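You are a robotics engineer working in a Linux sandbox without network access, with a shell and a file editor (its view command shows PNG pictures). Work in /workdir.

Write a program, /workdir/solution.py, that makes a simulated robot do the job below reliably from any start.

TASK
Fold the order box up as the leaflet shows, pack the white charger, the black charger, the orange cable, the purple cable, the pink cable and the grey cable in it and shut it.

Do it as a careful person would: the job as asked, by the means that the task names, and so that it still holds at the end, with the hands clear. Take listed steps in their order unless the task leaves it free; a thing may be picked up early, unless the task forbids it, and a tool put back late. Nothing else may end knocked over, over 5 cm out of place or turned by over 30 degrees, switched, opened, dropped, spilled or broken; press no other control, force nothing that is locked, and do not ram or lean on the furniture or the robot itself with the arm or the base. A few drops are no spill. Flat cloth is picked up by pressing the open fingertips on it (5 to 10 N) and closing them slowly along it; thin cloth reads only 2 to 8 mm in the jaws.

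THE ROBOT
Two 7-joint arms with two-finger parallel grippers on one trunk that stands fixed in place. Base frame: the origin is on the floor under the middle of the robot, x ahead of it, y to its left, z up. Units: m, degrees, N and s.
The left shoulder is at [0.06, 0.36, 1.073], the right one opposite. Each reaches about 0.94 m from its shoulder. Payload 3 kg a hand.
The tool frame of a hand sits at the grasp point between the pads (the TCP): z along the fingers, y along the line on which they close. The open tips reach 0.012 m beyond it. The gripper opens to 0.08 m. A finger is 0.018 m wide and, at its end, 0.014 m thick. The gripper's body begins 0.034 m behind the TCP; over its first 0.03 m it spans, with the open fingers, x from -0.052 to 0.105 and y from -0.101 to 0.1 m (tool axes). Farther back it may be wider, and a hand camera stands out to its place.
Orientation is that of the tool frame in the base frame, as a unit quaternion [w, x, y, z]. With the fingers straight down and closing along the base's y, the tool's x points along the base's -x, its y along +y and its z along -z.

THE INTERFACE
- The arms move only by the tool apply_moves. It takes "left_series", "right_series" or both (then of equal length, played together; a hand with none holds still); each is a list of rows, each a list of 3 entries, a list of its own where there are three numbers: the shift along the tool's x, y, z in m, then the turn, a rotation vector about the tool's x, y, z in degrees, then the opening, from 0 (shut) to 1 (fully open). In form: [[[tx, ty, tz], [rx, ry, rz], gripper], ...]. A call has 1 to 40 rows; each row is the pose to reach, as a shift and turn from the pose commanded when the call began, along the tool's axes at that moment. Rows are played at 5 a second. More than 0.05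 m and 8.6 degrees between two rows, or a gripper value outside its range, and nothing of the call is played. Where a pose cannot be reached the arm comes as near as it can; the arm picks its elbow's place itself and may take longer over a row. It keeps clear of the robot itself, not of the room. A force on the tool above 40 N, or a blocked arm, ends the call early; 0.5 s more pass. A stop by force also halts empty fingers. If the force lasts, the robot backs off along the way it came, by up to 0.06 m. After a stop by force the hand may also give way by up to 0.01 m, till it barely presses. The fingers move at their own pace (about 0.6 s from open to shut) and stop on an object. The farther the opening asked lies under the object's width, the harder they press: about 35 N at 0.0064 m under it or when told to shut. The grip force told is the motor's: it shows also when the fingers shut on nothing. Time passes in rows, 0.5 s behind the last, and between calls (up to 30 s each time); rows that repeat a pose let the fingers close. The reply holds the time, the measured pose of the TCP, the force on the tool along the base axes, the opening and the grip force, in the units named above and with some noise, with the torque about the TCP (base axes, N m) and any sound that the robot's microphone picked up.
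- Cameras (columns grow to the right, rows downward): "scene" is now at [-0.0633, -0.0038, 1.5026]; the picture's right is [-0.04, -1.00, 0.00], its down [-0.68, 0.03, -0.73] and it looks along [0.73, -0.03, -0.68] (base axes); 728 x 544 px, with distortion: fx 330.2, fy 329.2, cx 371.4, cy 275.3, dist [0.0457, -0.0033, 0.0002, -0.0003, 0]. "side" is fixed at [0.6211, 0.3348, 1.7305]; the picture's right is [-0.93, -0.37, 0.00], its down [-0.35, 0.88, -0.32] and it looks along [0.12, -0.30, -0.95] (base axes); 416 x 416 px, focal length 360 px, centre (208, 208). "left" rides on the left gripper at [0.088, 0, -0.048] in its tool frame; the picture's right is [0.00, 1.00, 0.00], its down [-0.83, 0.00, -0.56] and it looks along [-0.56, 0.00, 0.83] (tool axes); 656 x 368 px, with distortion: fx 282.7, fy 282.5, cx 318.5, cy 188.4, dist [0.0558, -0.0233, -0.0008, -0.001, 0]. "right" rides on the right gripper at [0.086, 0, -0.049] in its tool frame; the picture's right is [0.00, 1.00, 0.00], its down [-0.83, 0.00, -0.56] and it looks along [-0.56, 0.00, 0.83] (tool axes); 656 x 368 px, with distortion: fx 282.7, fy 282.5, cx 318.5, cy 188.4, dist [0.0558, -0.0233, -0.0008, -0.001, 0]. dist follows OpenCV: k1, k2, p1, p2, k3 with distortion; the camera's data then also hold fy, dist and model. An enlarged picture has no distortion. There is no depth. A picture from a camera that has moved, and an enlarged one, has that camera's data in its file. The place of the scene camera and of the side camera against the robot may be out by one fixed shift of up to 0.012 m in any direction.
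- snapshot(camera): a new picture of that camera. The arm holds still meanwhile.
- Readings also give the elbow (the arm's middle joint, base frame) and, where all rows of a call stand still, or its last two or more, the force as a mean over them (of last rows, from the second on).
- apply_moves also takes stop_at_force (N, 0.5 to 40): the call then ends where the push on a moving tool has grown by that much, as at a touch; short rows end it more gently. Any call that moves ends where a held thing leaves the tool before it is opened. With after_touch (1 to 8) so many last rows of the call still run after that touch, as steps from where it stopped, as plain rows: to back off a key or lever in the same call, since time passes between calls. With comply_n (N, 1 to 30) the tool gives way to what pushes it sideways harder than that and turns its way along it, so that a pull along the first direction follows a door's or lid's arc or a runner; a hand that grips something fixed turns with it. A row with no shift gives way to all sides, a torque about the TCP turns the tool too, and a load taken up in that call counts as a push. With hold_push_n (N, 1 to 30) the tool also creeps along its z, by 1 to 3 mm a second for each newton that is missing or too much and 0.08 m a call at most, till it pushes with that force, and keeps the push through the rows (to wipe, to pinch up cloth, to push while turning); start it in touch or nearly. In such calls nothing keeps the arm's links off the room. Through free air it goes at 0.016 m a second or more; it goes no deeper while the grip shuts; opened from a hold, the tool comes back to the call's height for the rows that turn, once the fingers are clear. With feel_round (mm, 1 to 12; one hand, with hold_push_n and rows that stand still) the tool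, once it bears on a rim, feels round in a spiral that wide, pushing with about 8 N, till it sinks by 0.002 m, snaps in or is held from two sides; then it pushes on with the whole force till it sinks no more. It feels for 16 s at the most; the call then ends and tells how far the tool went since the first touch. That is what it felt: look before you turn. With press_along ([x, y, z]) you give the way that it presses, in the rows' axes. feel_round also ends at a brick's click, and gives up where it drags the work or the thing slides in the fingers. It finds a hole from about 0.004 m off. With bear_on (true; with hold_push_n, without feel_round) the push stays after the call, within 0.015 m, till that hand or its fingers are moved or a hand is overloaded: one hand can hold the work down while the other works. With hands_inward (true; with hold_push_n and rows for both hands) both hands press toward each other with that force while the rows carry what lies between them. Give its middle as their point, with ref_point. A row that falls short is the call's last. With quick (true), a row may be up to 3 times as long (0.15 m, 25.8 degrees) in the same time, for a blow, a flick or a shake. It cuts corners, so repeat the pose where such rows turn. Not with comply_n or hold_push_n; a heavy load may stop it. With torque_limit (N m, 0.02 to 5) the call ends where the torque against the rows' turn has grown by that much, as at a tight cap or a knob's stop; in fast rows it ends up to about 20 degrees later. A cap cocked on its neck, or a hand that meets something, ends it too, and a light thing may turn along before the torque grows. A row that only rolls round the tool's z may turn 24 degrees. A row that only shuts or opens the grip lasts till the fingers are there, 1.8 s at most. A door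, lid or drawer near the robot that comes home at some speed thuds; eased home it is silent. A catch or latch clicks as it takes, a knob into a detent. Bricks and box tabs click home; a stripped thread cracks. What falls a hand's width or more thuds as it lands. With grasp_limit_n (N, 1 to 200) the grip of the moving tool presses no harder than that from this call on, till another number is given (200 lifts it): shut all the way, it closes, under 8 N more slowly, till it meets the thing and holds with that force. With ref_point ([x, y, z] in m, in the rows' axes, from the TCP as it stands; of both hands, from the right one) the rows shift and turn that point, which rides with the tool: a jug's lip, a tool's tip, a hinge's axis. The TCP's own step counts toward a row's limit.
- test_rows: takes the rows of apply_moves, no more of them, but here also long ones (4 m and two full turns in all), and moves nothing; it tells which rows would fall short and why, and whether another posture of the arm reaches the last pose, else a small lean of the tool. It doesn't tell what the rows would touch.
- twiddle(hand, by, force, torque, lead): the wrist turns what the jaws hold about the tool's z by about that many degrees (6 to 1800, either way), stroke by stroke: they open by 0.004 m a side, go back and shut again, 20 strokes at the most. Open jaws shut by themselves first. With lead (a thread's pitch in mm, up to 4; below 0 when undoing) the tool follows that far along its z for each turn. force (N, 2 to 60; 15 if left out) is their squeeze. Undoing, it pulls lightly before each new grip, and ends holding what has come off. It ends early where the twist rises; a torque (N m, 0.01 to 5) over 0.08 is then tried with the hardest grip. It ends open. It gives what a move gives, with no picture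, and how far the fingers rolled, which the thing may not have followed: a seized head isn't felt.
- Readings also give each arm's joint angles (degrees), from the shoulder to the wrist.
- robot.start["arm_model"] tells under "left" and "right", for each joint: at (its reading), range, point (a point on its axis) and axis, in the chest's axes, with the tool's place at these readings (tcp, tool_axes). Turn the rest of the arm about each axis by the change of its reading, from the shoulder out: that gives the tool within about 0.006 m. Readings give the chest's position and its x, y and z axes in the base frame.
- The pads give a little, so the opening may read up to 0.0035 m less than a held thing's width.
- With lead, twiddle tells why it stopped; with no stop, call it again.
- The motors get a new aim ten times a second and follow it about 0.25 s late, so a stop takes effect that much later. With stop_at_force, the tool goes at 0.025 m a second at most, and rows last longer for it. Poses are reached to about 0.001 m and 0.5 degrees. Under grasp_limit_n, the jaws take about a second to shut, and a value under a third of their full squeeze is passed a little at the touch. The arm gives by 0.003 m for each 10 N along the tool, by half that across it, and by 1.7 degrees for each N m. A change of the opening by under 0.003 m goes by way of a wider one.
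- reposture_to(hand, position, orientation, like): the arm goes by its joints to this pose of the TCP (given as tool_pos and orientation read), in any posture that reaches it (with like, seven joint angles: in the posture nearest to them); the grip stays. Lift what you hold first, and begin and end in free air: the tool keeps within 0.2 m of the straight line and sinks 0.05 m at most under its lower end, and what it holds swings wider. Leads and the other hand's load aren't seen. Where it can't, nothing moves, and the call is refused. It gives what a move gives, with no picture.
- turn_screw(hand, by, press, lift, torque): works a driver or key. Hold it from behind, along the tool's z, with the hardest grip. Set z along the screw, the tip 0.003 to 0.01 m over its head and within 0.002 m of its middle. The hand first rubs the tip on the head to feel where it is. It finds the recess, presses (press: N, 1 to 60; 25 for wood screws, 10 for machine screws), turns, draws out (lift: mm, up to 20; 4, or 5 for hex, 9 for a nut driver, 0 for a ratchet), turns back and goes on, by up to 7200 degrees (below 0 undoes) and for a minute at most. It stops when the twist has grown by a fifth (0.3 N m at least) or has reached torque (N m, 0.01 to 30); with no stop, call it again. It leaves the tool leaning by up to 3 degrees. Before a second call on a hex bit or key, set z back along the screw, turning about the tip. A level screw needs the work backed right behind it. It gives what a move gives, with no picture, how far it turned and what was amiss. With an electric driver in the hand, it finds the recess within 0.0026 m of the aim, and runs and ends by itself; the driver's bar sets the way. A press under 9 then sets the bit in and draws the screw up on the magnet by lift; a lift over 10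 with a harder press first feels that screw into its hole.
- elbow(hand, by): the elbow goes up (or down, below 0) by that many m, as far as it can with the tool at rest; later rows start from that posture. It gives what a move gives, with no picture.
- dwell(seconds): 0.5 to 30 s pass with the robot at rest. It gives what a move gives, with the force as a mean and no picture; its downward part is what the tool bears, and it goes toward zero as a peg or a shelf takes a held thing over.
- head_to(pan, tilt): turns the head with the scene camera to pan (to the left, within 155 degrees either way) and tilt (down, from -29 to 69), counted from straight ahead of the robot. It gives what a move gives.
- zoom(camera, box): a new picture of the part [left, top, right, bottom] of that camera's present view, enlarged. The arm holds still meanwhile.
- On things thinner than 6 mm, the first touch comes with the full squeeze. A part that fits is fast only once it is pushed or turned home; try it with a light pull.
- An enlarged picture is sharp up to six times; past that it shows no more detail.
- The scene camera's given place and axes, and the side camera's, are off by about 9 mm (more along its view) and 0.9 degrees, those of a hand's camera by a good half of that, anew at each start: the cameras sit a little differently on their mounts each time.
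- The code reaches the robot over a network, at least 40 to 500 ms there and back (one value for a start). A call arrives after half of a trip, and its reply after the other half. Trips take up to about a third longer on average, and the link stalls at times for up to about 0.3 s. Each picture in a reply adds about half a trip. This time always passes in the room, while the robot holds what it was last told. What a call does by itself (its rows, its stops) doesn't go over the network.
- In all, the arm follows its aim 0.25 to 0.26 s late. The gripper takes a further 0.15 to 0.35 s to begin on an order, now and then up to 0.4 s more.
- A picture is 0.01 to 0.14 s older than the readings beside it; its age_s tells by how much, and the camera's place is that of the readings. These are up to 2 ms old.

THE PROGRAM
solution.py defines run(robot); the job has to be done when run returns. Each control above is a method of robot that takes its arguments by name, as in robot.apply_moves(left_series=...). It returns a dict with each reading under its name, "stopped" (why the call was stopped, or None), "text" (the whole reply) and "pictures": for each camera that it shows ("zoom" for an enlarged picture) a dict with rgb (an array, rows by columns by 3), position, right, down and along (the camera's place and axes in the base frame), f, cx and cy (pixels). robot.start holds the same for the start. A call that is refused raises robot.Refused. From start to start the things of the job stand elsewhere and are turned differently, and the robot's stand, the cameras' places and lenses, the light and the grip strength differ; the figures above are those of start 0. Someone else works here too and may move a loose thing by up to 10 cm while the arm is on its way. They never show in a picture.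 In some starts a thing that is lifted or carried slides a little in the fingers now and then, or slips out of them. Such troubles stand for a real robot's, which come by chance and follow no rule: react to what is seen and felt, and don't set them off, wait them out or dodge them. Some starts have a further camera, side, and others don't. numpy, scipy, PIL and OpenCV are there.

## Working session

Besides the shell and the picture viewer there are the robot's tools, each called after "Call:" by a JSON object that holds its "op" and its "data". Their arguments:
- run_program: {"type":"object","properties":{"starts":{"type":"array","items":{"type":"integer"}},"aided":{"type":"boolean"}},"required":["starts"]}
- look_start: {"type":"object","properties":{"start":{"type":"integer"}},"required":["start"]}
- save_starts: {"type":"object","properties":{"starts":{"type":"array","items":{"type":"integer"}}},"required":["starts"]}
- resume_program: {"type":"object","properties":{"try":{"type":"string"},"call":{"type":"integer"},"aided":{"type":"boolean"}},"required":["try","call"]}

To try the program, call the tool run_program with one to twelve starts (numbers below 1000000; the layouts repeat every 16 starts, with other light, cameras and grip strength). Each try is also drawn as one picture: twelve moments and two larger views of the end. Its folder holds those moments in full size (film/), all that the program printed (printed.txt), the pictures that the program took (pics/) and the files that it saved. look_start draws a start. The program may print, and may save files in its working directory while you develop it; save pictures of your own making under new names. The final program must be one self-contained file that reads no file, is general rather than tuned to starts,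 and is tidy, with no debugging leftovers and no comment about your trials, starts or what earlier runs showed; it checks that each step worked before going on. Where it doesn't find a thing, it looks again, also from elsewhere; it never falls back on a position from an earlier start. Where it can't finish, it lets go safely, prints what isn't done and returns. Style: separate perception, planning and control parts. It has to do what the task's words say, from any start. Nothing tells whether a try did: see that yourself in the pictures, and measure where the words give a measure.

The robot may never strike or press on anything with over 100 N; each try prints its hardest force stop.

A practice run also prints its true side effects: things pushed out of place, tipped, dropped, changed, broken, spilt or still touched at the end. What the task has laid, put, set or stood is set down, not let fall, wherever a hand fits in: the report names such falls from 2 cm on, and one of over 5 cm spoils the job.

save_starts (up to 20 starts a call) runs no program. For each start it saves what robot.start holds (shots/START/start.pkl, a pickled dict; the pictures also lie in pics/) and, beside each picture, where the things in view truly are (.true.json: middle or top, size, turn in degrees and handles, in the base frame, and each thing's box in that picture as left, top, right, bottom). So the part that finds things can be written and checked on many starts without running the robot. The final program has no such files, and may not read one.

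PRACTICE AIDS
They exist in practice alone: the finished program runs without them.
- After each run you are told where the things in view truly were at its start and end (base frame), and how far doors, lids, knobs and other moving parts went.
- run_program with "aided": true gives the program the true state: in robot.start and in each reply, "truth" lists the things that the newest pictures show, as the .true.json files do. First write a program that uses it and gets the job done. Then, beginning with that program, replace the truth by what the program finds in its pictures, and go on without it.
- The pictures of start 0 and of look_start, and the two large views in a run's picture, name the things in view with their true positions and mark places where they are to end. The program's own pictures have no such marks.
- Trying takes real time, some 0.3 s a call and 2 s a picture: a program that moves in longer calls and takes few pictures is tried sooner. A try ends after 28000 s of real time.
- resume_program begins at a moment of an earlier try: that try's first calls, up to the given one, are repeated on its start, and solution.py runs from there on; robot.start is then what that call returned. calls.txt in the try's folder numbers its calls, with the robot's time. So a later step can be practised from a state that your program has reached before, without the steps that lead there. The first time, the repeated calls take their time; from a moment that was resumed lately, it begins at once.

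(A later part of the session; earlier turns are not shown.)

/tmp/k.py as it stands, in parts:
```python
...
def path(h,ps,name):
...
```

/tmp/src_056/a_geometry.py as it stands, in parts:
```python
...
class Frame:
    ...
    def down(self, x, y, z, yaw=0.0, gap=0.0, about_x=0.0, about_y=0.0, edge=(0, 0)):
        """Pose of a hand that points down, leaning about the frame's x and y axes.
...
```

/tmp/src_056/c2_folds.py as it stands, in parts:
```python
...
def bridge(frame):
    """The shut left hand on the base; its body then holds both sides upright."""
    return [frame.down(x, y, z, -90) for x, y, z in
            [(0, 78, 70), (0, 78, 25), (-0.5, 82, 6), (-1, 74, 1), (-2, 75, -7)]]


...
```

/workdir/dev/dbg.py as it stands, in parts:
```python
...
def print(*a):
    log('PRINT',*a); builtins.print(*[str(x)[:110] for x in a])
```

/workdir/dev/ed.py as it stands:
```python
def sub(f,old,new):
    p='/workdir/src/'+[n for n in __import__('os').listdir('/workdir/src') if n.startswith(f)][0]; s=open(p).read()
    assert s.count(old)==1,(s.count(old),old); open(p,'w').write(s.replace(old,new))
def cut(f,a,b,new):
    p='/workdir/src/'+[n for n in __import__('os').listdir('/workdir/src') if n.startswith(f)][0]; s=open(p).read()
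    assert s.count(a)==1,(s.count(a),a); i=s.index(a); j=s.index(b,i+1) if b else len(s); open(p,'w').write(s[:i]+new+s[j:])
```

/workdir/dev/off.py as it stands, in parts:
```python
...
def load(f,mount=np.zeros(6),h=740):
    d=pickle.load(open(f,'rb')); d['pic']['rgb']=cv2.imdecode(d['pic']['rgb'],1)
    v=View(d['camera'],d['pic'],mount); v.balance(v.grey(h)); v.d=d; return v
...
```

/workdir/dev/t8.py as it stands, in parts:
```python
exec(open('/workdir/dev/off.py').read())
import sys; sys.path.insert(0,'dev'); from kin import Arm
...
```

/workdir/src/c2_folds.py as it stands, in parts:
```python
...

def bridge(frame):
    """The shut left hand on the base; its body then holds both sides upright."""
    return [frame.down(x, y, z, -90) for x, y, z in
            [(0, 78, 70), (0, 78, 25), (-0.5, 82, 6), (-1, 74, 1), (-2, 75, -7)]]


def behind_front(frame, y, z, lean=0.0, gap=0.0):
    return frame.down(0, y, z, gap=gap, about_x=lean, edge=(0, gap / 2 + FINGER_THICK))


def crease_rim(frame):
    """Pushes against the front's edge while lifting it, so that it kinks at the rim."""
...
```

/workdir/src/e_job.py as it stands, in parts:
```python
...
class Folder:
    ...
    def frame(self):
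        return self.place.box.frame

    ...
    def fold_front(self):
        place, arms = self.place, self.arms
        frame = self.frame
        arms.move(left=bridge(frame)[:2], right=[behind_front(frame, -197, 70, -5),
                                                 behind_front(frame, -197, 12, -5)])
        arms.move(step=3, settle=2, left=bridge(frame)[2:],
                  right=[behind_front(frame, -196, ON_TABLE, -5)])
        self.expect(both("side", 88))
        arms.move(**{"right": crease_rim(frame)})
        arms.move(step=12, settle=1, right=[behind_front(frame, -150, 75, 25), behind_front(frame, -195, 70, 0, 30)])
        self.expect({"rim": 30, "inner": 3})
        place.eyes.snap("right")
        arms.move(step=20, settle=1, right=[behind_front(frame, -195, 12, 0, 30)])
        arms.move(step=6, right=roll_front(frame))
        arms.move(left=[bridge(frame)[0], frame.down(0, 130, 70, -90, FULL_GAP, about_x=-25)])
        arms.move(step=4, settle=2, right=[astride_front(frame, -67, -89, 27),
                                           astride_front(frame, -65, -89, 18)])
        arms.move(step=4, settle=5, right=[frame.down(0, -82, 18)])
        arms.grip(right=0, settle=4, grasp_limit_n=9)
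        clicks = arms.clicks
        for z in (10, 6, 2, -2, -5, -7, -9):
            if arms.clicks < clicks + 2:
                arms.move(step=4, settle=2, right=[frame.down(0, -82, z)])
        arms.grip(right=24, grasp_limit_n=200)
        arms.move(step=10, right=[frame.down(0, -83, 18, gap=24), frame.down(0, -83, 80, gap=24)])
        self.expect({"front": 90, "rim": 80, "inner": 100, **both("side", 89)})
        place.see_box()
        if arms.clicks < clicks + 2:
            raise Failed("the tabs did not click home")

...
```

```bash
cd /workdir; for s in 17 19 20 21 24; do echo "--- $s"; dev/lg $s '== fold the front' | head -14 | cut -c1-170; done
```

```text
--- 17
== fold the front wall @134
135 t337 fold_front:1596 B632,44,19 LS=75 RS=74 | l:2,78,36 g0 r:0,-207,25 g0
136 t340 fold_front:1598 B632,44,19 LS=80 RS=76 LBE=108 RBE=107 | l:3,71,21 F0,-4,31 g0 r:1,-207,13 F1,2,2 g0
137 t345 fold_front:1601 B631,46,19 LBE=112 RBE=110 FW=11 WT=67 IW=14 | l:3,69,21 F0,-5,29 g0 r:0,-147,73 F-1,-3,1 g0
138 t348 fold_front:1602 B631,46,19 LS=81 RS=78 LBE=113 RBE=110 WT=31 IW=3 | l:3,69,20 F0,-4,29 g0 r:2,-224,82 g30.3
140 t350 fold_front:1605 B631,46,19 LS=82 RS=78 LBE=113 RBE=110 WT=31 IW=3 | l:3,69,20 F0,-5,30 g0 r:0,-225,24 g30.3
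141 t360 fold_front:1606 B630,48,19 LFE=113 RFE=111 LBE=116 RBE=116 FW=92 WT=65 IW=21 | l:3,67,18 F3,-5,23 g0 r:2,-79,62 F-3,-6,14 g41.8
142 t361 fold_front:1606 B631,49,19 LFE=102 RFE=105 LBE=112 RBE=101 WT=72 IW=20 | l:2,67,17 F1,0,2 g0 r:2,-78,60 F-1,0,4 g39.4
 !! ['stopped in row 3 (right hand): passed its limit at 40 N 
143 t363 fold_front:1606 B631,49,19 LBE=112 WT=76 IW=69 | l:1,67,16 F2,-2,24 g0 r:-1,-79,40 F0,1,4 g28.8
 !! ['right hand out of reach,approached as far as the arm can: row 5 (row 5: the arm would meet the other arm; short by 0.004 m and 2 degrees)']
PRINT Could not fold the front wall: a pose is out of reach
144 t365 let_go:1312 B631,49,19 LBE=112 FW=86 WT=72 IW=60 | l:1,67,16 F3,-2,24 g0 r:-1,-79,40 F0,2,2 g45
145 t368 let_go:1315 B626,52,19 LFE=86 RFE=86 FW=50 WT=41 IW=35 | l:1,67,63 g0 r:1,-98,98 g44.4
--- 19
== fold the front wall @132
133 t330 fold_front:1596 B630,45,18 LS=74 RS=74 | l:0,77,38 g0 r:-1,-211,25 g0
134 t334 fold_front:1598 B630,45,18 LS=80 RS=75 LBE=108 RBE=107 | l:2,69,22 F2,-3,28 g0 r:-1,-209,14 F0,0,2 g0
135 t339 fold_front:1601 B630,47,18 RFE=92 LBE=111 RBE=111 FW=12 WT=63 IW=16 | l:1,67,21 F1,-4,27 g0 r:-1,-149,73 F1,-3,0 g0
136 t341 fold_front:1602 B629,47,18 LS=81 RS=77 LBE=112 RBE=112 WT=29 IW=4 | l:2,67,21 F1,-4,27 g0 r:0,-227,82 g29.8
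138 t343 fold_front:1605 B629,47,18 LS=81 RS=77 LBE=112 RBE=112 WT=29 IW=4 | l:2,67,21 F0,-5,27 g0 r:-1,-226,24 g29.8
139 t353 fold_front:1606 B629,50,18 LFE=118 RFE=115 LBE=116 RBE=119 FW=93 WT=64 IW=17 | l:0,64,19 F2,-6,24 g0 r:0,-81,63 F-4,-7,19 g41.7
140 t354 fold_front:1606 B630,50,19 LFE=107 RFE=108 LBE=94 WT=75 IW=14 | l:1,65,17 F2,0,3 g0 r:-1,-78,61 F-1,-1,6 g34.9
 !! ['stopped in row 6 (right hand): passed its limit at 40 N 
141 t357 fold_front:1606 B629,50,19 WT=86 IW=78 | l:1,64,17 F4,-4,22 g0 r:-4,-83,35 F-1,9,4 g20.8
142 t358 fold_front:1607 B632,42,19 WT=86 IW=77 | l:0,138,81 r:-3,-80,34 F-1,-1,2 g19.2
143 t361 fold_front:1608 B633,44,18 WT=85 IW=73 | r:-3,-77,29 F0,-1,2 g24.8
144 t363 fold_front:1610 B633,42,18 WT=73 IW=97 | r:-2,-80,29 F-1,0,3 g14.9
145 t365 fold_front:1611 B633,42,18 WT=73 IW=98 | r:-2,-81,29 F-1,0,5 g14.9
--- 20
== fold the front wall @122
123 t325 fold_front:1596 B625,43,19 LS=74 RS=74 LBE=92 | l:3,76,35 g0 r:0,-208,26 g0
124 t330 fold_front:1598 B625,43,19 LS=81 RS=75 LBE=109 RBE=107 | l:4,70,21 F0,-3,32 g0 r:-2,-208,13 F1,0,2 g0
125 t334 fold_front:1601 B622,53,19 LS=85 RS=82 LBE=120 RBE=120 | l:3,60,19 F0,0,4 g0 r:-1,-192,53 g0
 !! ['stopped in row 16 (left hand): passed its limit at 40 N 
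126 t335 fold_front:1601 B622,54,19 LFE=92 LBE=124 RBE=122 | l:1,59,17 F1,-5,27 g0 r:-2,-157,74 g0
127 t338 fold_front:1602 B622,54,19 LS=87 RS=86 LBE=124 RBE=123 | l:1,59,17 F0,-6,25 g0 r:-3,-236,84 g30.2
129 t340 fold_front:1605 B622,54,19 LS=87 RS=86 LBE=124 RBE=123 | l:1,59,17 F0,-6,26 g0 r:-3,-238,25 F0,-2,0 g30.2
130 t349 fold_front:1606 B622,55,19 LFE=92 LBE=124 RBE=124 | l:0,58,17 F0,-3,25 g0 r:-2,-86,54 g42.2
131 t352 fold_front:1606 B622,55,19 LFE=92 LBE=124 RBE=124 | l:0,58,17 F0,-3,26 g0 r:-1,-95,35 g17.9
132 t354 fold_front:1607 B620,56,19 LFE=92 LBE=92 | l:-1,121,80
133 t357 fold_front:1608 B620,56,19 LFE=92 LBE=92 | r:1,-92,30 g24
134 t359 fold_front:1610 B620,56,19 LFE=92 LBE=92 | r:1,-96,31 g0.1
135 t361 fold_front:1611 B620,56,19 LFE=92 LBE=92 | r:1,-96,31 g0.1
--- 21
== fold the front wall @122
123 t319 fold_front:1596 B627,41,19 LS=74 RS=75 | l:-1,78,37 g0 r:0,-210,25 g0
124 t323 fold_front:1598 B627,41,19 LS=80 RS=75 LBE=106 RBE=106 | l:4,70,22 F0,-2,29 g0 r:-1,-208,14 g0
125 t328 fold_front:1601 B624,51,18 LBE=124 RBE=127 | l:0,59,17 F-1,-2,20 g0 r:2,-157,72 g0
126 t330 fold_front:1602 B624,51,18 LS=87 RS=87 LBE=124 RBE=128 | l:0,59,16 F0,-4,20 g0 r:2,-234,85 g30.2
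128 t332 fold_front:1605 B624,51,18 LS=87 RS=87 LBE=124 RBE=128 | l:0,60,16 F0,-5,21 g0 r:2,-233,25 g30.2
129 t342 fold_front:1606 B624,52,18 LBE=124 RBE=128 | l:0,59,16 F0,-3,20 g0 r:-1,-85,54 g41.6
130 t345 fold_front:1606 B624,52,18 LBE=124 RBE=128 | l:0,59,16 F0,-2,21 g0 r:1,-93,34 g18
131 t347 fold_front:1607 B623,53,19 RBE=92 | l:-1,122,80
132 t350 fold_front:1608 B623,53,19 RBE=92 | r:-1,-90,30 g23.6
133 t352 fold_front:1610 B623,53,19 RBE=92 | r:-1,-95,30 g0
134 t354 fold_front:1611 B623,53,19 RBE=92 | r:-1,-95,30 g0
135 t355 fold_front:1615 B623,53,19 RBE=92 | r:0,-97,22 g0
136 t356 fold_front:1615 B623,53,19 RBE=92 | r:-1,-95,18 g0
--- 24
== fold the front wall @132
133 t318 fold_front:1596 B631,43,18 LS=74 RS=74 | l:0,78,36 g0.4 r:2,-209,27 g0
134 t321 fold_front:1598 B631,43,18 LS=81 RS=75 LBE=106 RBE=106 | l:2,70,22 F1,-2,31 g0.4 r:2,-208,13 g0
135 t326 fold_front:1601 B630,44,18 LFE=92 RFE=92 LBE=109 RBE=110 FW=12 WT=69 IW=16 | l:2,68,21 F-1,-3,30 g0.4 r:2,-146,71 F0,-2,0 g0
136 t329 fold_front:1602 B630,45,18 LS=82 RS=77 LBE=110 RBE=110 WT=32 IW=4 | l:2,67,21 F1,-4,29 g0.4 r:2,-226,82 g29.9
138 t331 fold_front:1605 B630,45,18 LS=82 RS=77 LBE=110 RBE=110 WT=32 IW=4 | l:2,67,20 F1,-4,30 g0.4 r:2,-226,23 g29.9
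139 t340 fold_front:1606 B630,48,19 LFE=118 RFE=111 LBE=114 RBE=119 FW=92 WT=65 IW=21 | l:1,64,18 F2,-5,23 g0.4 r:0,-79,62 F-3,-6,15 g41.8
140 t342 fold_front:1606 B631,49,19 LFE=114 RFE=105 WT=73 IW=19 | r:0,-76,60 F-2,1,7 g34.7
 !! ['stopped in row 5 (right hand): passed its limit at 40 N 
141 t343 fold_front:1606 B631,52,19 LFE=109 RFE=95 WT=68 IW=30 | l:1,63,16 F2,0,1 g0.4 r:0,-77,60 F2,1,5 g33.4
 !! ['stopped in row 5 (right hand): passed its limit at 49 N 
142 t344 fold_front:1606 B630,58,19 LFE=98 RFE=93 FW=86 WT=51 IW=54 | l:0,57,15 g0.4 r:0,-85,61 F2,0,4 g40.3
 !! ['stopped in row 4 (right hand): passed its limit at 45 N 
PRINT Could not fold the front wall: stopped in row 4 (right hand): passed its limit at 45 N 
```

```bash
cd /workdir; for s in 16 17 19 20 21 22 23 24; do echo "--- $s"; dev/lg $s | grep -B1 '== fold the front' | head -1;  done; for s in 16 22 23; do dev/lg $s '== fold the front' | sed -n 3,8p | cut -c1-170; done
```

```text
--- 16
 FIT l+r q0.99 [623. 43.6 739.9] 18.8 err [-0.1 -0.3] -0.2 LS:75/74 RS:75/74 LBE:93/92 RBE:92/89
--- 17
 FIT l+r q0.99 [631.8 44.6 740. ] 19.1 err [0. 0.7] 0.1 LS:75/75 RS:77/74 LBE:93/91 RBE:90/91
--- 19
 FIT l+r q0.99 [629.6 43.7 740.1] 18 err [-0.8 -1.1] -0 LS:74/74 RS:76/74 LBE:92/91 RBE:91/90
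--- 20
 FIT l+r q0.98 [624.8 42.8 740.1] 18.6 err [-0.3 -0.1] -0.4 LS:74/74 RS:75/74 LBE:92/92 RBE:90/91
--- 21
 FIT l+r q0.97 [627.3 40.2 740.1] 18.9 err [0. -0.9] -0.1 LS:74/74 RS:76/75 LBE:90/90 RBE:89/91
--- 22
 FIT l+r q0.98 [629.4 43.1 740.1] 18.8 err [0.1 -0.9] 0.8 LS:73/74 RS:76/75 LBE:90/90 RBE:89/90
--- 23
 FIT l+r q0.94 [623.9 44.1 739.9] 19.4 err [-0.7 -1.8] 0.4 LS:72/73 RS:77/75 LBE:93/91 RBE:92/91
--- 24
 FIT l+r q0.98 [631.6 43.3 740. ] 18.5 err [0.6 0.1] 0.5 LS:74/74 RS:76/74 LBE:94/89 RBE:89/89
104 t258 fold_front:1598 B623,44,19 LS=79 RS=76 LBE=109 RBE=107 | l:2,69,22 F1,-3,29 g0 r:-2,-208,14 g0
105 t263 fold_front:1601 B623,46,19 LBE=114 RBE=112 FW=11 WT=65 IW=14 | l:1,66,20 F1,-5,28 g0 r:-2,-148,74 F0,-2,0 g0
106 t265 fold_front:1602 B623,47,19 LS=82 RS=78 LBE=115 RBE=113 WT=30 IW=3 | l:1,65,20 F1,-6,27 g0 r:-1,-226,82 g30.1
108 t266 fold_front:1605 B623,47,19 LS=82 RS=78 LBE=115 RBE=113 WT=30 IW=3 | l:1,66,20 F1,-7,26 g0 r:-2,-226,25 g30.1
109 t276 fold_front:1606 B623,50,20 LFE=109 RFE=107 LBE=119 RBE=120 FW=92 WT=61 IW=25 | l:0,63,18 F1,-5,23 g0 r:-1,-80,62 F-2,-4,13 g42.5
110 t277 fold_front:1606 B623,50,20 LFE=108 RFE=102 LBE=92 RBE=110 WT=66 IW=27 | r:-1,-78,60 F-1,-1,7 g39.2
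145 t345 fold_front:1598 B629,44,18 LS=81 RS=77 LBE=108 RBE=107 | l:1,69,21 F2,-3,30 g0 r:3,-209,13 F1,0,2 g0
146 t349 fold_front:1601 B628,47,19 RFE=92 LBE=114 RBE=114 FW=12 WT=64 IW=16 | l:2,65,19 F0,-5,26 g0 r:-1,-150,73 F1,-2,0 g0
147 t352 fold_front:1602 B628,47,19 LS=84 RS=80 LBE=115 RBE=114 WT=29 IW=4 | l:2,65,19 F0,-5,26 g0 r:-1,-227,83 g30.3
149 t353 fold_front:1605 B628,47,19 LS=85 RS=80 LBE=115 RBE=115 WT=29 IW=4 | l:2,65,19 F0,-6,26 g0 r:0,-226,24 g30.3
150 t362 fold_front:1606 B627,48,18 LFE=94 RFE=96 LBE=117 RBE=119 WT=77 IW=20 | l:1,65,17 F2,-6,21 g0 r:2,-77,57 F2,1,6 g43
151 t365 fold_front:1606 B627,48,18 WT=76 IW=92 | l:1,65,17 F1,-4,22 g0 r:3,-83,36 F0,5,4 g18.6
135 t351 fold_front:1598 B624,46,19 LS=79 RS=77 LBE=107 RBE=107 | l:1,68,21 F1,-2,29 g0 r:1,-209,13 F0,0,3 g0.2
136 t356 fold_front:1601 B623,47,19 LFE=92 LBE=109 RBE=110 FW=12 WT=63 IW=15 | l:2,67,21 F2,-2,28 g0 r:0,-149,74 F1,-3,0 g0.2
137 t359 fold_front:1602 B623,47,19 LS=80 RS=78 LBE=110 RBE=110 WT=29 IW=3 | l:2,66,21 F1,-4,29 g0 r:0,-226,83 g30.3
139 t361 fold_front:1605 B623,47,19 LS=80 RS=78 LBE=110 RBE=111 WT=29 IW=3 | l:1,66,21 F1,-6,28 g0 r:0,-226,24 g30.3
140 t370 fold_front:1606 B623,50,20 LFE=114 RFE=112 LBE=115 RBE=117 FW=92 WT=65 IW=18 | l:1,64,19 F2,-5,23 g0 r:-1,-80,63 F-2,-3,14 g42.1
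141 t372 fold_front:1606 B623,53,20 LFE=113 RFE=108 WT=70 IW=23 | l:1,62,17 F1,1,6 g0 r:1,-77,62 F1,-1,4 g36.6
```

```bash
cd /workdir; cat > /tmp/p.py <<'EOF'
import sys; sys.path.insert(0,'/workdir/dev')
from ed import *
cut('c2','def bridge','def behind_front','''def bridge(frame):
    """The shut left hand comes down on the base.

    On the way its body drags the back ears inward, and they pull both sides upright.
    """
    return [frame.down(x, y, z, -90, about_x=-6) for x, y, z in
            [(0, 74, 70), (0, 74, 25), (-0.5, 76, 7), (-1, 69, 3), (-1, 62, 0), (-1, 55, -2),
             (-1.5, 53, -4), (-2, 55, -7)]]


''')
sub('e_','''        for z in (10, 6, 2, -2, -5, -7, -9):''','''        for z in (6, -2, -5, -7, -9):''')
EOF
python3 /tmp/p.py; dev/mk from=057_start21:122 stop=turn
```

```text
(no output)
```

Call:
{"op": "resume_program", "data": {"try": "057_start21", "call": 122, "aided": true}}

```text
start 21: the program ran to its end; ended at 369 s after 21 calls; force stops 0; side effects: none; picture: runs/058_start21/film.png
truly, at the start (base frame, m): order box middle [0.711, 0.138, 0.741], turned 10.0 degrees; white charger middle [0.789, -0.126, 0.752], turned 116.0 degrees; order box inside top [0.711, 0.14, 0.743], turned 10.0 degrees; black charger middle [0.889, -0.17, 0.752], turned 133.0 degrees; orange cable middle [0.663, -0.181, 0.749], turned 133.0 degrees; purple cable middle [0.722, -0.305, 0.749], turned -42.0 degrees; pink cable middle [0.644, -0.074, 0.749], turned -25.0 degrees; grey cable middle [0.588, -0.163, 0.749], turned 80.0 degrees; order box left back ear middle [0.576, 0.227, 0.741], turned to 0.0 degrees (shut 90.0, open 0.0); order box left side middle [0.596, 0.118, 0.741], turned to 0.0 degrees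 (shut 90.0, open 0.0); order box back wall middle [0.691, 0.248, 0.741], turned to -0.0 degrees (shut 90.0, open 0.0); order box left lid wing middle [0.566, 0.337, 0.741], turned to 0.0 degrees (shut 90.0, open 0.0); order box lid middle [0.672, 0.353, 0.741], turned to 0.0 degrees (shut 90.0, open 0.0); order box left front ear middle [0.616, 0.007, 0.741], turned to -0.0 degrees (shut 90.0, open 0.0); order box front wall middle [0.731, 0.028, 0.741], turned to -0.0 degrees (shut 90.0, open 0.0); order box right back ear middle [0.806, 0.269, 0.741], turned to 0.0 degrees (shut 90.0, open 0.0)
truly, at the end (base frame, m): order box middle [0.625, 0.04, 0.742], turned 19.0 degrees; white charger middle [0.797, -0.334, 0.752], turned 100.0 degrees; order box inside top [0.625, 0.042, 0.743], turned 19.0 degrees; black charger middle [0.78, -0.411, 0.752], turned 140.0 degrees; orange cable middle [0.645, -0.282, 0.749], turned 99.0 degrees; purple cable middle [0.722, -0.305, 0.749], turned -42.0 degrees; pink cable middle [0.754, -0.258, 0.749], turned -18.0 degrees; grey cable middle [0.59, -0.272, 0.749], turned 69.0 degrees; order box wall top middle [0.652, -0.039, 0.792], turned to 79.6 degrees (shut 90.0, open 0.0); order box inner wall middle [0.651, -0.035, 0.768], turned to 99.5 degrees (shut 90.0, open 0.0); order box front wall middle [0.654, -0.042, 0.767], turned to 89.5 degrees (shut 90.0, open 0.0); order box back wall middle [0.589, 0.146, 0.742], turned to -0.2 degrees (shut 90.0, open 0.0); order box right front ear middle [0.712, -0.018, 0.767], turned to 89.6 degrees (shut 90.0, open 0.0); order box left front ear middle [0.593, -0.059, 0.767], turned to 89.6 degrees (shut 90.0, open 0.0); order box right back ear middle [0.659, 0.14, 0.767],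 turned to 90.5 degrees (shut 90.0, open 0.0); order box left back ear middle [0.538, 0.099, 0.767], turned to 89.1 degrees (shut 90.0, open 0.0)
truly, parts that move: order box left back ear turns from 90 (shut) to 0 (open) degrees: 0 at the start, -2.6 to 132.2 on the way, 89.1 at the end; order box left side turns from 90 (shut) to 0 (open) degrees: 0 at the start, -0.2 to 87.6 on the way, 87.6 at the end; order box back wall turns from 90 (shut) to 0 (open) degrees: -0 at the start, -0.5 to 0.4 on the way, -0.2 at the end; order box left lid wing turns from 90 (shut) to 0 (open) degrees: 0 at the start, 0 to 0 on the way, 0 at the end; order box lid turns from 90 (shut) to 0 (open) degrees: 0 at the start, 0 to 0.1 on the way, 0 at the end; order box left front ear turns from 90 (shut) to 0 (open) degrees: -0 at the start, -2.6 to 132.3 on the way, 89.6 at the end; order box front wall turns from 90 (shut) to 0 (open) degrees: -0 at the start, -0 to 90.2 on the way, 89.5 at the end; order box right back ear turns from 90 (shut) to 0 (open) degrees: 0 at the start, -2.7 to 129.3 on the way, 90.5 at the end
```

```bash
cd /workdir; dev/lg 21 | cut -c1-170; dev/lg 22 | grep -B6 -A12 PRINT | cut -c1-150
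```

```text
== fold the front wall @122
123 t318 fold_front:1600 B627,41,19 LS=74 RS=75 | l:-1,75,38 g0 r:-1,-211,26 g0.3
124 t324 fold_front:1602 B627,41,19 RS=86 LBE=126 RBE=129 | l:2,55,17 F1,4,23 g0 r:0,-208,13 g0.3
125 t329 fold_front:1605 B627,41,19 LBE=126 RBE=129 FW=11 WT=67 IW=17 | l:2,55,17 F1,5,23 g0 r:0,-147,71 F2,-3,0 g0.3
126 t331 fold_front:1606 B627,41,19 RS=85 LBE=126 RBE=129 WT=31 IW=5 | l:2,55,17 F2,5,24 g0 r:-1,-224,84 g29.8
128 t333 fold_front:1609 B627,41,19 RS=85 LBE=126 RBE=129 WT=31 IW=5 | l:2,55,17 F1,4,23 g0 r:-1,-223,25 g29.8
129 t343 fold_front:1610 B627,41,19 RFE=94 LBE=126 RBE=125 WT=71 IW=30 | l:1,55,18 F0,4,24 g0 r:-1,-72,56 F3,0,6 g43.2
130 t345 fold_front:1610 B627,42,19 LBE=111 RBE=94 FW=87 WT=71 IW=70 | l:2,54,18 F0,1,2 g0 r:1,-78,42 F0,1,2 g28
 !! ['stopped in row 8 (right hand): the held thing left the tool
131 t347 fold_front:1610 B626,42,19 LBE=111 WT=71 IW=99 | l:3,54,17 F5,4,24 g0 r:1,-85,38 F-2,-4,8 g18.7
132 t349 fold_front:1611 B626,38,20 WT=69 IW=94 | l:3,138,80 r:0,-80,35 F-1,-1,3 g18.4
133 t352 fold_front:1612 B627,39,19 WT=64 IW=95 | r:1,-77,31 F-1,0,3 g23.2
134 t354 fold_front:1614 B625,41,19 WT=68 IW=112 | r:1,-83,31 g9.1
135 t356 fold_front:1615 B625,41,19 WT=68 IW=112 | r:2,-83,31 g9.2
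136 t358 fold_front:1619 B626,42,19 WT=68 IW=112 | r:2,-83,24 F-1,2,13 g9.2
137 t360 fold_front:1619 B626,42,19 WT=75 IW=105 | r:2,-84,20 F-2,2,18 g9.4
138 t361 fold_front:1619 B626,42,19 | r:2,-84,20 F-7,2,23 g9.4
139 t363 fold_front:1619 B626,42,19 | r:2,-84,20 F-7,1,26 g9.4
 !! ['heard: click,click']
140 t366 fold_front:1620 B626,42,19 | r:2,-83,20 g24.2
141 t368 fold_front:1621 B625,40,19 | r:2,-84,92 g24.2
 FIT l+r q0.95 [625.4 39. 740.1] 19.2 err [0. -1.] 0.2 
== turn the box @143
56 t118 pick:1433 B689,226,32 | r:-123,-212,50 g48.9
57 t121 pick:1434 B689,226,32 | r:-121,-213,17 g48.9
58 t123 pick:1437 B689,226,32 | r:-121,-212,17 g26.3
59 t124 pick:1438 B689,226,32 | r:-122,-213,48 g26.7
60 t125 put_aside:1469 B689,226,32 | r:-135,-227,51 g0.2
 !! ['stopped in row 3 (right hand): the held thing left the tool
PRINT Could not make room: stopped in row 3 (right hand): the held thing left the tool
61 t127 let_go:1315 B689,226,32 | r:-135,-225,110 g0.2
62 t132 park:1305 B689,226,32 | r:-751,-527,311
 FIT s q0.94 [689.1 225.8 740.1] 32.1 err [-0.1 -0.2] 0.1 
 ITEMS pur:0.83[5. 1.]-1 pin:0.80[2. 1.]0 gre:0.86[3. 2.]1 ora:0.81[4. 0.]-1 bla:0.81[3. 1.]-2 whi:0.79[3. 0.]1
65 t142 pick:1425 B689,226,32 | r:-185,-176,161
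 ITEMS pin:0.78[2. 0.]-1
67 t144 pick:1433 B689,226,32 | r:-117,-211,49 g49.2
68 t147 pick:1434 B689,226,32 | r:-118,-211,17 g49.2
69 t149 pick:1437 B689,226,32 | r:-118,-211,17 g26.5
70 t150 pick:1438 B689,226,32 | r:-119,-211,49 g26.5
71 t153 put_aside:1469 B689,226,32 | r:-348,-423,50 g26.5
72 t156 lower:1445 B689,226,32 | r:-348,-423,17 g26.5
--
== pack the black charger @207
208 t501 pick:1425 B641,45,71 BW=30 LW=50 | r:-330,4,162
 ITEMS bla:0.85[1. 1.]0
210 t504 pick:1433 B641,45,71 BW=30 LW=50 | r:-300,-61,49 g43.8
211 t506 pick:1434 B641,45,71 BW=30 LW=50 | r:-300,-63,30 g43.8
 !! ["stopped in row 7 (right hand): changed by as much as was asked
PRINT Could not pack the black charger: the fingers met something above the black charger
212 t508 let_go:1315 B641,45,71 BW=30 LW=50 | r:-300,-61,91 g43.8
213 t512 park:1305 B641,45,71 | r:-729,79,311 g77.4
 FIT s q0.90 [642.8 45.7 740.1] 71.3 err [1.2 -1.5] 0.3 
 ITEMS bla:0.80[3. 1.]-2 ora:0.80[4. 0.]-1 gre:0.86[4. 2.]1 pin:0.82[5. 0.]0 pur:0.83[5. 1.]-1
216 t520 pick:1425 B641,45,71 BW=30 LW=50 | r:-329,5,162 g77.4
 ITEMS bla:0.85[1. 1.]0
218 t522 pick:1433 B641,45,71 BW=30 LW=50 | r:-299,-62,51 g43.2
219 t525 pick:1434 B641,45,71 BW=30 LW=50 | r:-300,-61,17 g43.2
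220 t527 pick:1437 B641,45,71 BW=30 LW=50 | r:-300,-61,17 g33.6
221 t528 pick:1438 B641,45,71 BW=30 LW=50 | r:-300,-62,49 g33.6
222 t531 pack:1506 B641,45,71 BW=30 LW=50 | r:-190,50,49 g33.6
223 t533 pack:1509 B641,45,71 BW=30 | r:-33,49,81 g33.6
--
244 t574 pick:1433 B641,45,71 | r:-258,-225,50 g48.4
245 t576 pick:1434 B641,45,71 | r:-257,-226,16 g48.4
246 t578 pick:1437 B641,45,71 | r:-257,-226,16 g26.6
247 t579 pick:1438 B641,45,71 | r:-258,-227,49 g27
248 t582 pack:1506 B641,45,71 BW=29 LW=50 | r:-204,-7,49 F2,1,1 g0
 !! ['stopped in row 13 (right hand): the held thing left the tool
PRINT Could not pack the purple cable: stopped in row 13 (right hand): the held thing left the tool
249 t584 let_go:1315 B641,45,71 BW=29 LW=50 | r:-205,-9,109 g0
250 t589 park:1305 B641,45,71 | r:-732,74,313
 FIT s q0.90 [642.7 45.8 740.1] 71.3 err [1.3 -1.3] 0.3 
 ITEMS pur:0.83[5. 1.]1 gre:0.87[4. 2.]1 pin:0.81[5. 1.]1
253 t595 pick:1425 B641,45,71 BW=29 LW=50 | r:-271,-50,161
 ITEMS pur:0.83[2. 1.]1
255 t598 pick:1433 B641,45,71 BW=29 | r:-231,-110,50 g48.4
256 t600 pick:1434 B641,45,71 BW=29 | r:-231,-110,17 g48.4
257 t602 pick:1437 B641,45,71 BW=29 | r:-231,-110,17 g26.3
258 t603 pick:1438 B641,45,71 BW=29 | r:-230,-111,50 g26.3
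259 t606 pack:1506 B641,45,71 BW=29 LW=50 | r:-191,38,50 g26.3
260 t609 pack:1509 B641,45,71 BW=29 | r:38,40,82 g26.3
```

```bash
cd /workdir; ls runs | tail -3; for s in 16 22 23; do echo "--- $s"; dev/lg $s '== swing' | grep -v park | cut -c1-150 | sed -n '6,30p' | sed -E 's/ (BW=(89|90)|WT=7.|FL=5.)//g; s/swing_lid:|tuck_flap://'; done; dev/lg 23 | grep -B6 -A3 PRINT | cut -c1-150
```

```text
057_start23
057_start24
058_start21
--- 16
244 t586 1675 B639,47,70 BW=29 LID=2 LW=50 RW=50 | l:212,222,108 g0.1 r:-211,216,108 g0
 FIT l+r+s q0.57 [639.8 47.1 739.9] 70 err [0.4 -0.7] 0 
 FIT l+r+s q0.61 [639.5 47.2 739.9] 70.2 err [0.3 -0.4] 0.2 BW:30/29 LID:2/2 LW:46/50 RW:50/50
248 t589 1679 B639,47,70 BW=29 LID=2 LW=50 RW=50 | l:136,225,102 g0.1 r:-137,222,100 g0
249 t592 1680 B641,49,71 BW=29 LW=97 RW=97 | l:102,221,108 F7,-1,-1 g0.1 r:-97,220,107 F-7,1,1 g0
250 t601 1682 B678,33,70 LID=51 LW=100 RW=95 | l:102,-17,106 F8,1,-1 g0.1 r:-98,-21,106 F-6,-1,2 g0
251 t603 1682 B679,33,70 LID=66 LW=99 RW=95 | l:101,-27,77 F6,1,1 g0.1 r:-99,-31,76 F-7,0,0 g0
252 t604 1683 B678,33,70 LID=66 LW=87 RW=87 | l:133,-27,77 g0.1 r:-130,-30,76 g0
253 t606 1684 B678,33,70 LID=66 LW=87 RW=87 | l:201,41,252 r:-200,41,251 g0
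 FIT l+r+s q0.82 [679.3 33.6 739.9] 70 err [1. -1.] -0 
 FIT l+r+s q0.97 [678.9 32.9 739.9] 70.1 err [0.2 -0.9] 0.1 LID:66/66
== tuck in the flap @256
257 t610 1693 B678,33,70 LID=66 LW=87 RW=87 | l:-1,66,247 J-12,16,41,123,-36,22,-55
258 t612 1694 B678,33,70 LID=66 LW=87 RW=87 | l:0,96,157 r:-157,-123,135 g0
 FIT l+r+s q0.88 [677.4 32.9 739.9] 69.9 err [-0.3 0.6] -0.1 
 FIT l+r+s q0.86 [677.8 32.9 739.9] 70 err [-0.2 0.2] 0 LID:66/66
262 t615 1698 B678,33,70 LID=66 LW=87 | l:0,64,87 r:-69,-112,117 g0
263 t617 1700 B678,33,70 LID=67 LW=87 | l:-1,58,76 F0,1,3
264 t621 1701 B676,34,69 IW=102 LID=70 FL=109 | l:-1,56,74 F1,3,0 r:-68,-83,85 F-1,-4,2 g0
266 t623 1704 B676,34,69 IW=102 LID=71 FL=109 | l:-2,56,70 F2,9,14 r:-69,-85,79 F-1,-7,0 g0
267 t625 1704 B676,34,69 IW=102 LID=74 FL=108 | l:-2,56,66 F1,8,13 r:-69,-87,71 F-2,-7,0 g0
268 t626 1704 B677,34,69 IW=102 LID=76 FL=104 | l:-2,57,64 F1,10,18 r:-69,-88,68 F-1,-5,-2 g0
269 t628 1706 B678,33,69 LID=79 FL=96 | l:-2,56,60 F0,3,8 r:-66,-115,69 g0
270 t629 1707 B679,33,69 LID=79 LW=87 RW=87 | l:-2,57,60 F-1,1,6 r:-157,-125,133 g0
272 t631 1710 B680,32,69 LID=84 LW=88 RW=88 | l:-1,57,53 F0,3,7
--- 22
302 t705 1675 B641,45,71 BW=29 LID=3 LW=50 RW=51 | l:213,219,107 g0.1 r:-209,217,109 g0
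 FIT l+r+s q0.62 [642.9 45.1 740.1] 71 err [0.7 -1.8] -0 
 FIT l+r+s q0.61 [642.4 44.8 740.1] 71.1 err [0.3 -1.4] 0.1 BW:31/29 LID:1/3 LW:42/50 RW:45/51
306 t707 1679 B641,45,71 BW=29 LID=3 LW=50 RW=51 | l:138,224,104 g0.1 r:-136,222,104 g0
307 t711 1680 B641,43,70 BW=29 LID=3 LW=99 RW=99 | l:98,221,110 F7,0,-1 g0.1 r:-99,215,109 F-7,-1,1 g0
308 t719 1682 B681,31,71 LID=50 LW=103 RW=95 | l:101,-17,107 F7,0,0 g0.1 r:-97,-21,105 F-7,0,0 g0
309 t721 1682 B681,31,71 LID=65 LW=104 RW=94 | l:102,-28,77 F6,0,2 g0.1 r:-97,-31,76 F-6,0,-1 g0
310 t723 1683 B681,31,71 LID=65 LW=87 RW=87 | l:134,-28,76 g0.1 r:-130,-30,75 g0
311 t725 1684 B681,31,71 LID=65 LW=87 RW=87 | l:200,43,251 r:-199,40,250 g0
 FIT l+r+s q0.73 [684.7 32.5 740.1] 70.9 err [2.6 -3. ] -0.1 
 FIT l+r+s q0.74 [684.7 32.3 740.1] 70.8 err [2.5 -3.1] -0.2 LID:66/65
== tuck in the flap @314
315 t729 1693 B681,31,71 LID=65 LW=87 RW=87 | l:3,64,248 J-12,17,40,122,-36,23,-54
316 t731 1694 B681,31,71 LID=65 LW=87 RW=87 | l:3,94,158 r:-158,-128,133 g0
 FIT l+r+s q0.78 [683.7 31.9 740.1] 71 err [1.7 -2.2] -0 
 FIT l+r+s q0.79 [683.5 32. 740.1] 70.9 err [1.8 -2. ] -0.1 LID:66/65
320 t734 1698 B681,31,71 LID=65 RW=87 | l:3,61,88 r:-67,-114,119 g0
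321 t736 1700 B682,31,71 LID=67 RW=87 | l:1,56,76 F0,2,4
322 t740 1701 B681,31,70 LID=69 FL=108 | l:1,57,75 F1,5,0 r:-66,-83,86 F-2,-5,2 g0
324 t742 1704 B681,30,70 LID=71 FL=110 | l:1,57,71 F2,9,14 r:-66,-84,80 F-1,-8,0 g0
325 t744 1704 B681,30,69 LID=74 FL=110 | l:0,57,66 F1,8,12 r:-65,-87,71 F-2,-7,0 g0
326 t745 1704 B681,30,69 LID=76 FL=102 | l:0,57,64 F0,6,14 r:-64,-90,67 F-3,-5,-2 g0
327 t747 1706 B682,30,69 LID=79 FL=96 | l:0,57,60 F0,3,6 r:-62,-117,70 g0
328 t748 1707 B683,30,70 LID=79 LW=87 RW=87 | l:1,58,60 F1,3,6 r:-154,-125,136 g0
330 t750 1710 B684,30,70 LID=84 LW=88 RW=88 | l:1,57,53 F0,2,6
--- 23
272 t702 1675 B636,47,71 BW=28 LID=4 LW=50 RW=50 | l:211,221,109 g0 r:-214,215,107 g0.3
 FIT l+r+s q0.71 [636.5 46.3 739.9] 71.2 err [-0.5 -0.7] 0.2 
 FIT l+r+s q0.73 [635.8 46.2 739.9] 71.2 err [-0.8 -0. ] 0.2 BW:31/28 LID:1/4 LW:45/50 RW:46/50
276 t706 1679 B636,47,71 BW=28 LID=4 LW=50 RW=50 | l:136,226,104 g0 r:-137,221,103 g0.3
277 t709 1680 B637,47,71 BW=28 LID=4 LW=97 RW=98 | l:98,221,110 F7,0,-1 g0 r:-99,217,109 F-8,0,1 g0.3
278 t718 1682 B674,33,72 LID=52 LW=100 RW=97 | l:100,-19,106 F8,-1,1 g0 r:-98,-21,106 F-8,1,0 g0.3
279 t720 1682 B674,33,72 LID=66 LW=100 RW=97 | l:101,-29,77 F7,0,2 g0 r:-99,-30,76 F-7,0,-1 g0.3
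280 t722 1683 B674,33,71 LID=66 LW=87 RW=87 | l:133,-28,76 g0 r:-130,-32,77 g0.3
281 t724 1684 B674,33,71 LID=66 LW=87 RW=87 | l:200,43,250 r:-202,40,250 g0.3
 FIT l+r+s q0.84 [674.5 32.7 739.9] 71.3 err [-0.1 -0.6] 0.3 
 FIT l+r+s q0.88 [674.1 32.7 739.9] 71.1 err [-0.3 -0.2] 0.1 LID:67/66
== tuck in the flap @284
285 t730 1693 B674,33,71 LID=66 LW=87 RW=87 | l:-1,67,247 J-12,16,41,124,-35,22,-54
286 t732 1694 B674,33,71 LID=66 LW=87 RW=87 | l:0,96,158 r:-158,-124,133 g0.3
 FIT l+r+s q0.76 [675.4 32.7 739.9] 70.9 err [0.2 -1.4] -0.1 
 FIT l+r+s q0.74 [675.2 32.6 739.9] 71.3 err [0. -1.3] 0.3 LID:67/66
290 t736 1698 B674,33,71 LID=66 LW=87 | l:-1,62,88 r:-68,-114,119 g0.3
291 t738 1700 B674,33,71 LID=67 LW=87 | l:-1,56,76 F0,1,5
292 t742 1701 B673,33,71 LID=70 FL=109 | l:0,57,74 F1,4,1 r:-68,-83,85 F-2,-5,2 g0.3
294 t745 1704 B673,33,70 LID=71 FL=113 | l:-1,56,71 F1,9,15 r:-68,-84,80 F-1,-8,0 g0.3
295 t747 1704 B673,33,70 LID=75 FL=112 | l:-2,56,66 F1,11,14 r:-68,-87,70 F-2,-8,-1 g0.3
296 t748 1704 B674,33,70 LID=75 FL=107 | l:-2,56,64 F0,8,18 r:-67,-88,68 F-3,-5,-3 g0.3
297 t750 1706 B675,33,70 LID=79 FL=96 | l:-2,57,59 F0,3,6 r:-64,-116,69 g0.3
298 t752 1707 B675,33,70 LID=80 LW=87 RW=87 | l:-2,56,59 F1,1,5 r:-155,-126,136 g0.3
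300 t754 1710 B676,32,70 LID=84 LW=88 RW=88 | l:-2,57,54 F0,3,7
24 t62 pick:1425 B725,102,-4 | r:-138,-319,161
 ITEMS bla:0.82[-1. -0.]0
26 t65 pick:1433 B725,102,-4 | r:-113,-246,50 g55.9
27 t68 pick:1434 B725,102,-4 | r:-113,-246,17 g55.9
28 t70 pick:1437 B725,102,-4 | r:-113,-246,17 g33.6
29 t71 pick:1438 B725,102,-4 | r:-114,-245,49 g0.1
PRINT Could not make room: the black charger is not held well
30 t72 let_go:1315 B725,102,-4 | r:-114,-245,48 g0.1
 !! ['stopped in row 1 (right hand): the held thing left the tool
31 t74 let_go:1315 B725,102,-4 | l:-429,490,312 r:-114,-246,109 g0.1
```

```bash
cd /workdir; cat dev/off.py dev/vf.py dev/vw.py; ls runs/057_start16/ | grep -E '^v' | tr '\n' ' '; python3 - <<'EOF'
import pickle,glob
for f in sorted(glob.glob('/workdir/runs/057_start16/v*.pkl'))[22:]:
    print(f[-14:-4].split('/')[-1],pickle.load(open(f,'rb'))['where'][0],end='; ')
EOF
```

```text
import glob,pickle,time,sys
for f in sorted(glob.glob('/workdir/src/*.py')): exec(compile(open(f).read(),f,'exec'))
np.set_printoptions(precision=2,suppress=True,linewidth=220)
def load(f,mount=np.zeros(6),h=740):
    d=pickle.load(open(f,'rb')); d['pic']['rgb']=cv2.imdecode(d['pic']['rgb'],1)
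    v=View(d['camera'],d['pic'],mount); v.balance(v.grey(h)); v.d=d; return v
def tframe(d,n='order box'):
    t=d['truth'][n]; return Frame(t['centre'][0]*1000,t['centre'][1]*1000,740,t['yaw'])
def draw(v,box,reach=3):
    im=np.clip(v.colour*190,0,255).astype(np.uint8)[:,:,::-1].copy()
    cs,_=cv2.findContours(v.card.astype(np.uint8),cv2.RETR_LIST,cv2.CHAIN_APPROX_NONE); cv2.drawContours(im,cs,-1,(255,128,0),1)
    for o in face_outlines(v,box): cv2.polylines(im,[np.round(v.project(o)*8).astype(np.int32)],True,(0,0,255),1,cv2.LINE_AA,3)
    for e in Rim(v,box,reach).edge: cv2.circle(im,tuple(int(x) for x in np.round(e)),1,(0,255,0),-1)
    return im
def mont(ims,cols,out='/tmp/a.png',scale=1):
    W=max(i.shape[1] for i in ims); rows=[]
    for k in range(0,len(ims),cols):
        H=max(i.shape[0] for i in ims[k:k+cols]); r=np.zeros((H,W*cols,3),np.uint8)
        for j,i in enumerate(ims[k:k+cols]): r[:i.shape[0],j*W:j*W+i.shape[1]]=i if i.ndim==3 else i[...,None]
        rows.append(r)
    cv2.imwrite(out,cv2.resize(np.vstack(rows),None,fx=scale,fy=scale,interpolation=cv2.INTER_AREA))
# vf.py START cols scale N... : draws the logged fits ending at those call numbers
exec(open('/workdir/dev/off.py').read())
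def rundir(s): return sorted(glob.glob(f'/workdir/runs/*_start{s}'))[-1] if '_' not in str(s) else '/workdir/runs/'+s
def fitviews(run,n):
    c=pickle.load(open(run+'/cal.pk','rb')); V=[]
    k=n
    while glob.glob(f'{run}/v{k:03d}_*') and (k==n or not glob.glob(f'{run}/fit{k:03d}*')):
        f=glob.glob(f'{run}/v{k:03d}_*')[0]; V.insert(0,load(f,c[f.split('_')[-1][:-4]],c['height'])); k-=1
    d=pickle.load(open(f'{run}/fit{n:03d}.pk','rb'))
    return V,Box(Frame(*d['o'],d['yaw']),d['folds']),Box(Frame(*d['prior'][0],d['prior'][1]),d['prior'][2])
if __name__=='__main__' and len(sys.argv)>4:
    ims=[]
    for n in sys.argv[4:]:
        V,b,_=fitviews(rundir(sys.argv[1]),int(n))
        for v in V:
            im=draw(v,b); im=cv2.resize(im,None,fx=368/im.shape[0],fy=368/im.shape[0],interpolation=cv2.INTER_AREA); cv2.putText(im,f'{n} {v.camera}',(3,20),0,0.7,(0,255,255),2); ims.append(im)
    mont(ims,int(sys.argv[2]),scale=float(sys.argv[3]))
import sys,pickle,cv2,numpy as np
out,cols,scale=sys.argv[1],int(sys.argv[2]),float(sys.argv[3]); ims=[]
for f in sys.argv[4:]:
    d=pickle.load(open(f,'rb')); im=cv2.imdecode(d['pic']['rgb'],1)[:,:,::-1].copy()
    im=cv2.resize(im,None,fx=scale,fy=scale,interpolation=cv2.INTER_AREA)
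    cv2.putText(im,f.split('/')[-2][4:]+' '+f.split('/')[-1][:-4],(3,14),0,0.5,(0,255,255),1); ims.append(im)
rows=[]
W=max(i.shape[1] for i in ims)
for k in range(0,len(ims),cols):
    H=max(i.shape[0] for i in ims[k:k+cols]); r=np.zeros((H,W*cols,3),np.uint8)
    for j,i in enumerate(ims[k:k+cols]): r[:i.shape[0],j*W:j*W+i.shape[1]]=i
    rows.append(r)
cv2.imwrite(out,np.vstack(rows))
v002_scene.pkl v004_scene.pkl v006_left.pkl v008_left.pkl v010_left.pkl v016_right.pkl v018_right.pkl v020_right.pkl v022_scene.pkl v023_scene.pkl v025_right.pkl v035_right.pkl v045_right.pkl v055_left.pkl v056_right.pkl v062_left.pkl v063_right.pkl v077_left.pkl v078_right.pkl v089_left.pkl v090_right.pkl v101_left.pkl v102_right.pkl v107_right.pkl v124_left.pkl v125_right.pkl v131_scene.pkl v140_scene.pkl v143_left.pkl v144_right.pkl v145_scene.pkl v155_scene.pkl v157_right.pkl v168_right.pkl v170_right.pkl v181_right.pkl v183_right.pkl v194_right.pkl v196_right.pkl v207_right.pkl v212_right.pkl v223_right.pkl v228_right.pkl v239_right.pkl v241_scene.pkl v245_left.pkl v246_right.pkl v247_scene.pkl v254_left.pkl v255_right.pkl v256_scene.pkl v259_left.pkl v260_right.pkl v261_scene.pkl v265_right.pkl v271_right.pkl v276_left.pkl v277_right.pkl v281_scene.pkl v102_right look_from_ends:1574; v107_right fold_front:1604; v124_left fold_front:1619; v125_right fold_front:1619; v131_scene turn_tray:1633; v140_scene crease_lid:1646; v143_left crease_wings:1654; v144_right crease_wings:1654; v145_scene crease_wings:1654; v155_scene crease_wings:1664; v157_right pick:1426; v168_right pack:1517; v170_right pick:1426; v181_right pack:1517; v183_right pick:1426; v194_right pack:1517; v196_right pick:1426; v207_right pack:1517; v212_right pick:1426; v223_right pack:1517; v228_right pick:1426; v239_right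 pack:1517; v241_scene swing_lid:1669; v245_left swing_lid:1676; v246_right swing_lid:1676; v247_scene swing_lid:1676; v254_left swing_lid:1689; v255_right swing_lid:1689; v256_scene swing_lid:1689; v259_left tuck_flap:1696; v260_right tuck_flap:1696; v261_scene tuck_flap:1696; v265_right tuck_flap:1702; v271_right tuck_flap:1708; v276_left tuck_flap:1713; v277_right tuck_flap:1713; v281_scene tuck_flap:1715; 
```

```bash
cd /workdir; R=runs/057_start16; python3 dev/vw.py /tmp/a.png 3 0.7 $R/v107_right.pkl $R/v194_right.pkl $R/v239_right.pkl $R/v271_right.pkl $R/v277_right.pkl $R/v281_scene.pkl
```

```text
(no output)
```

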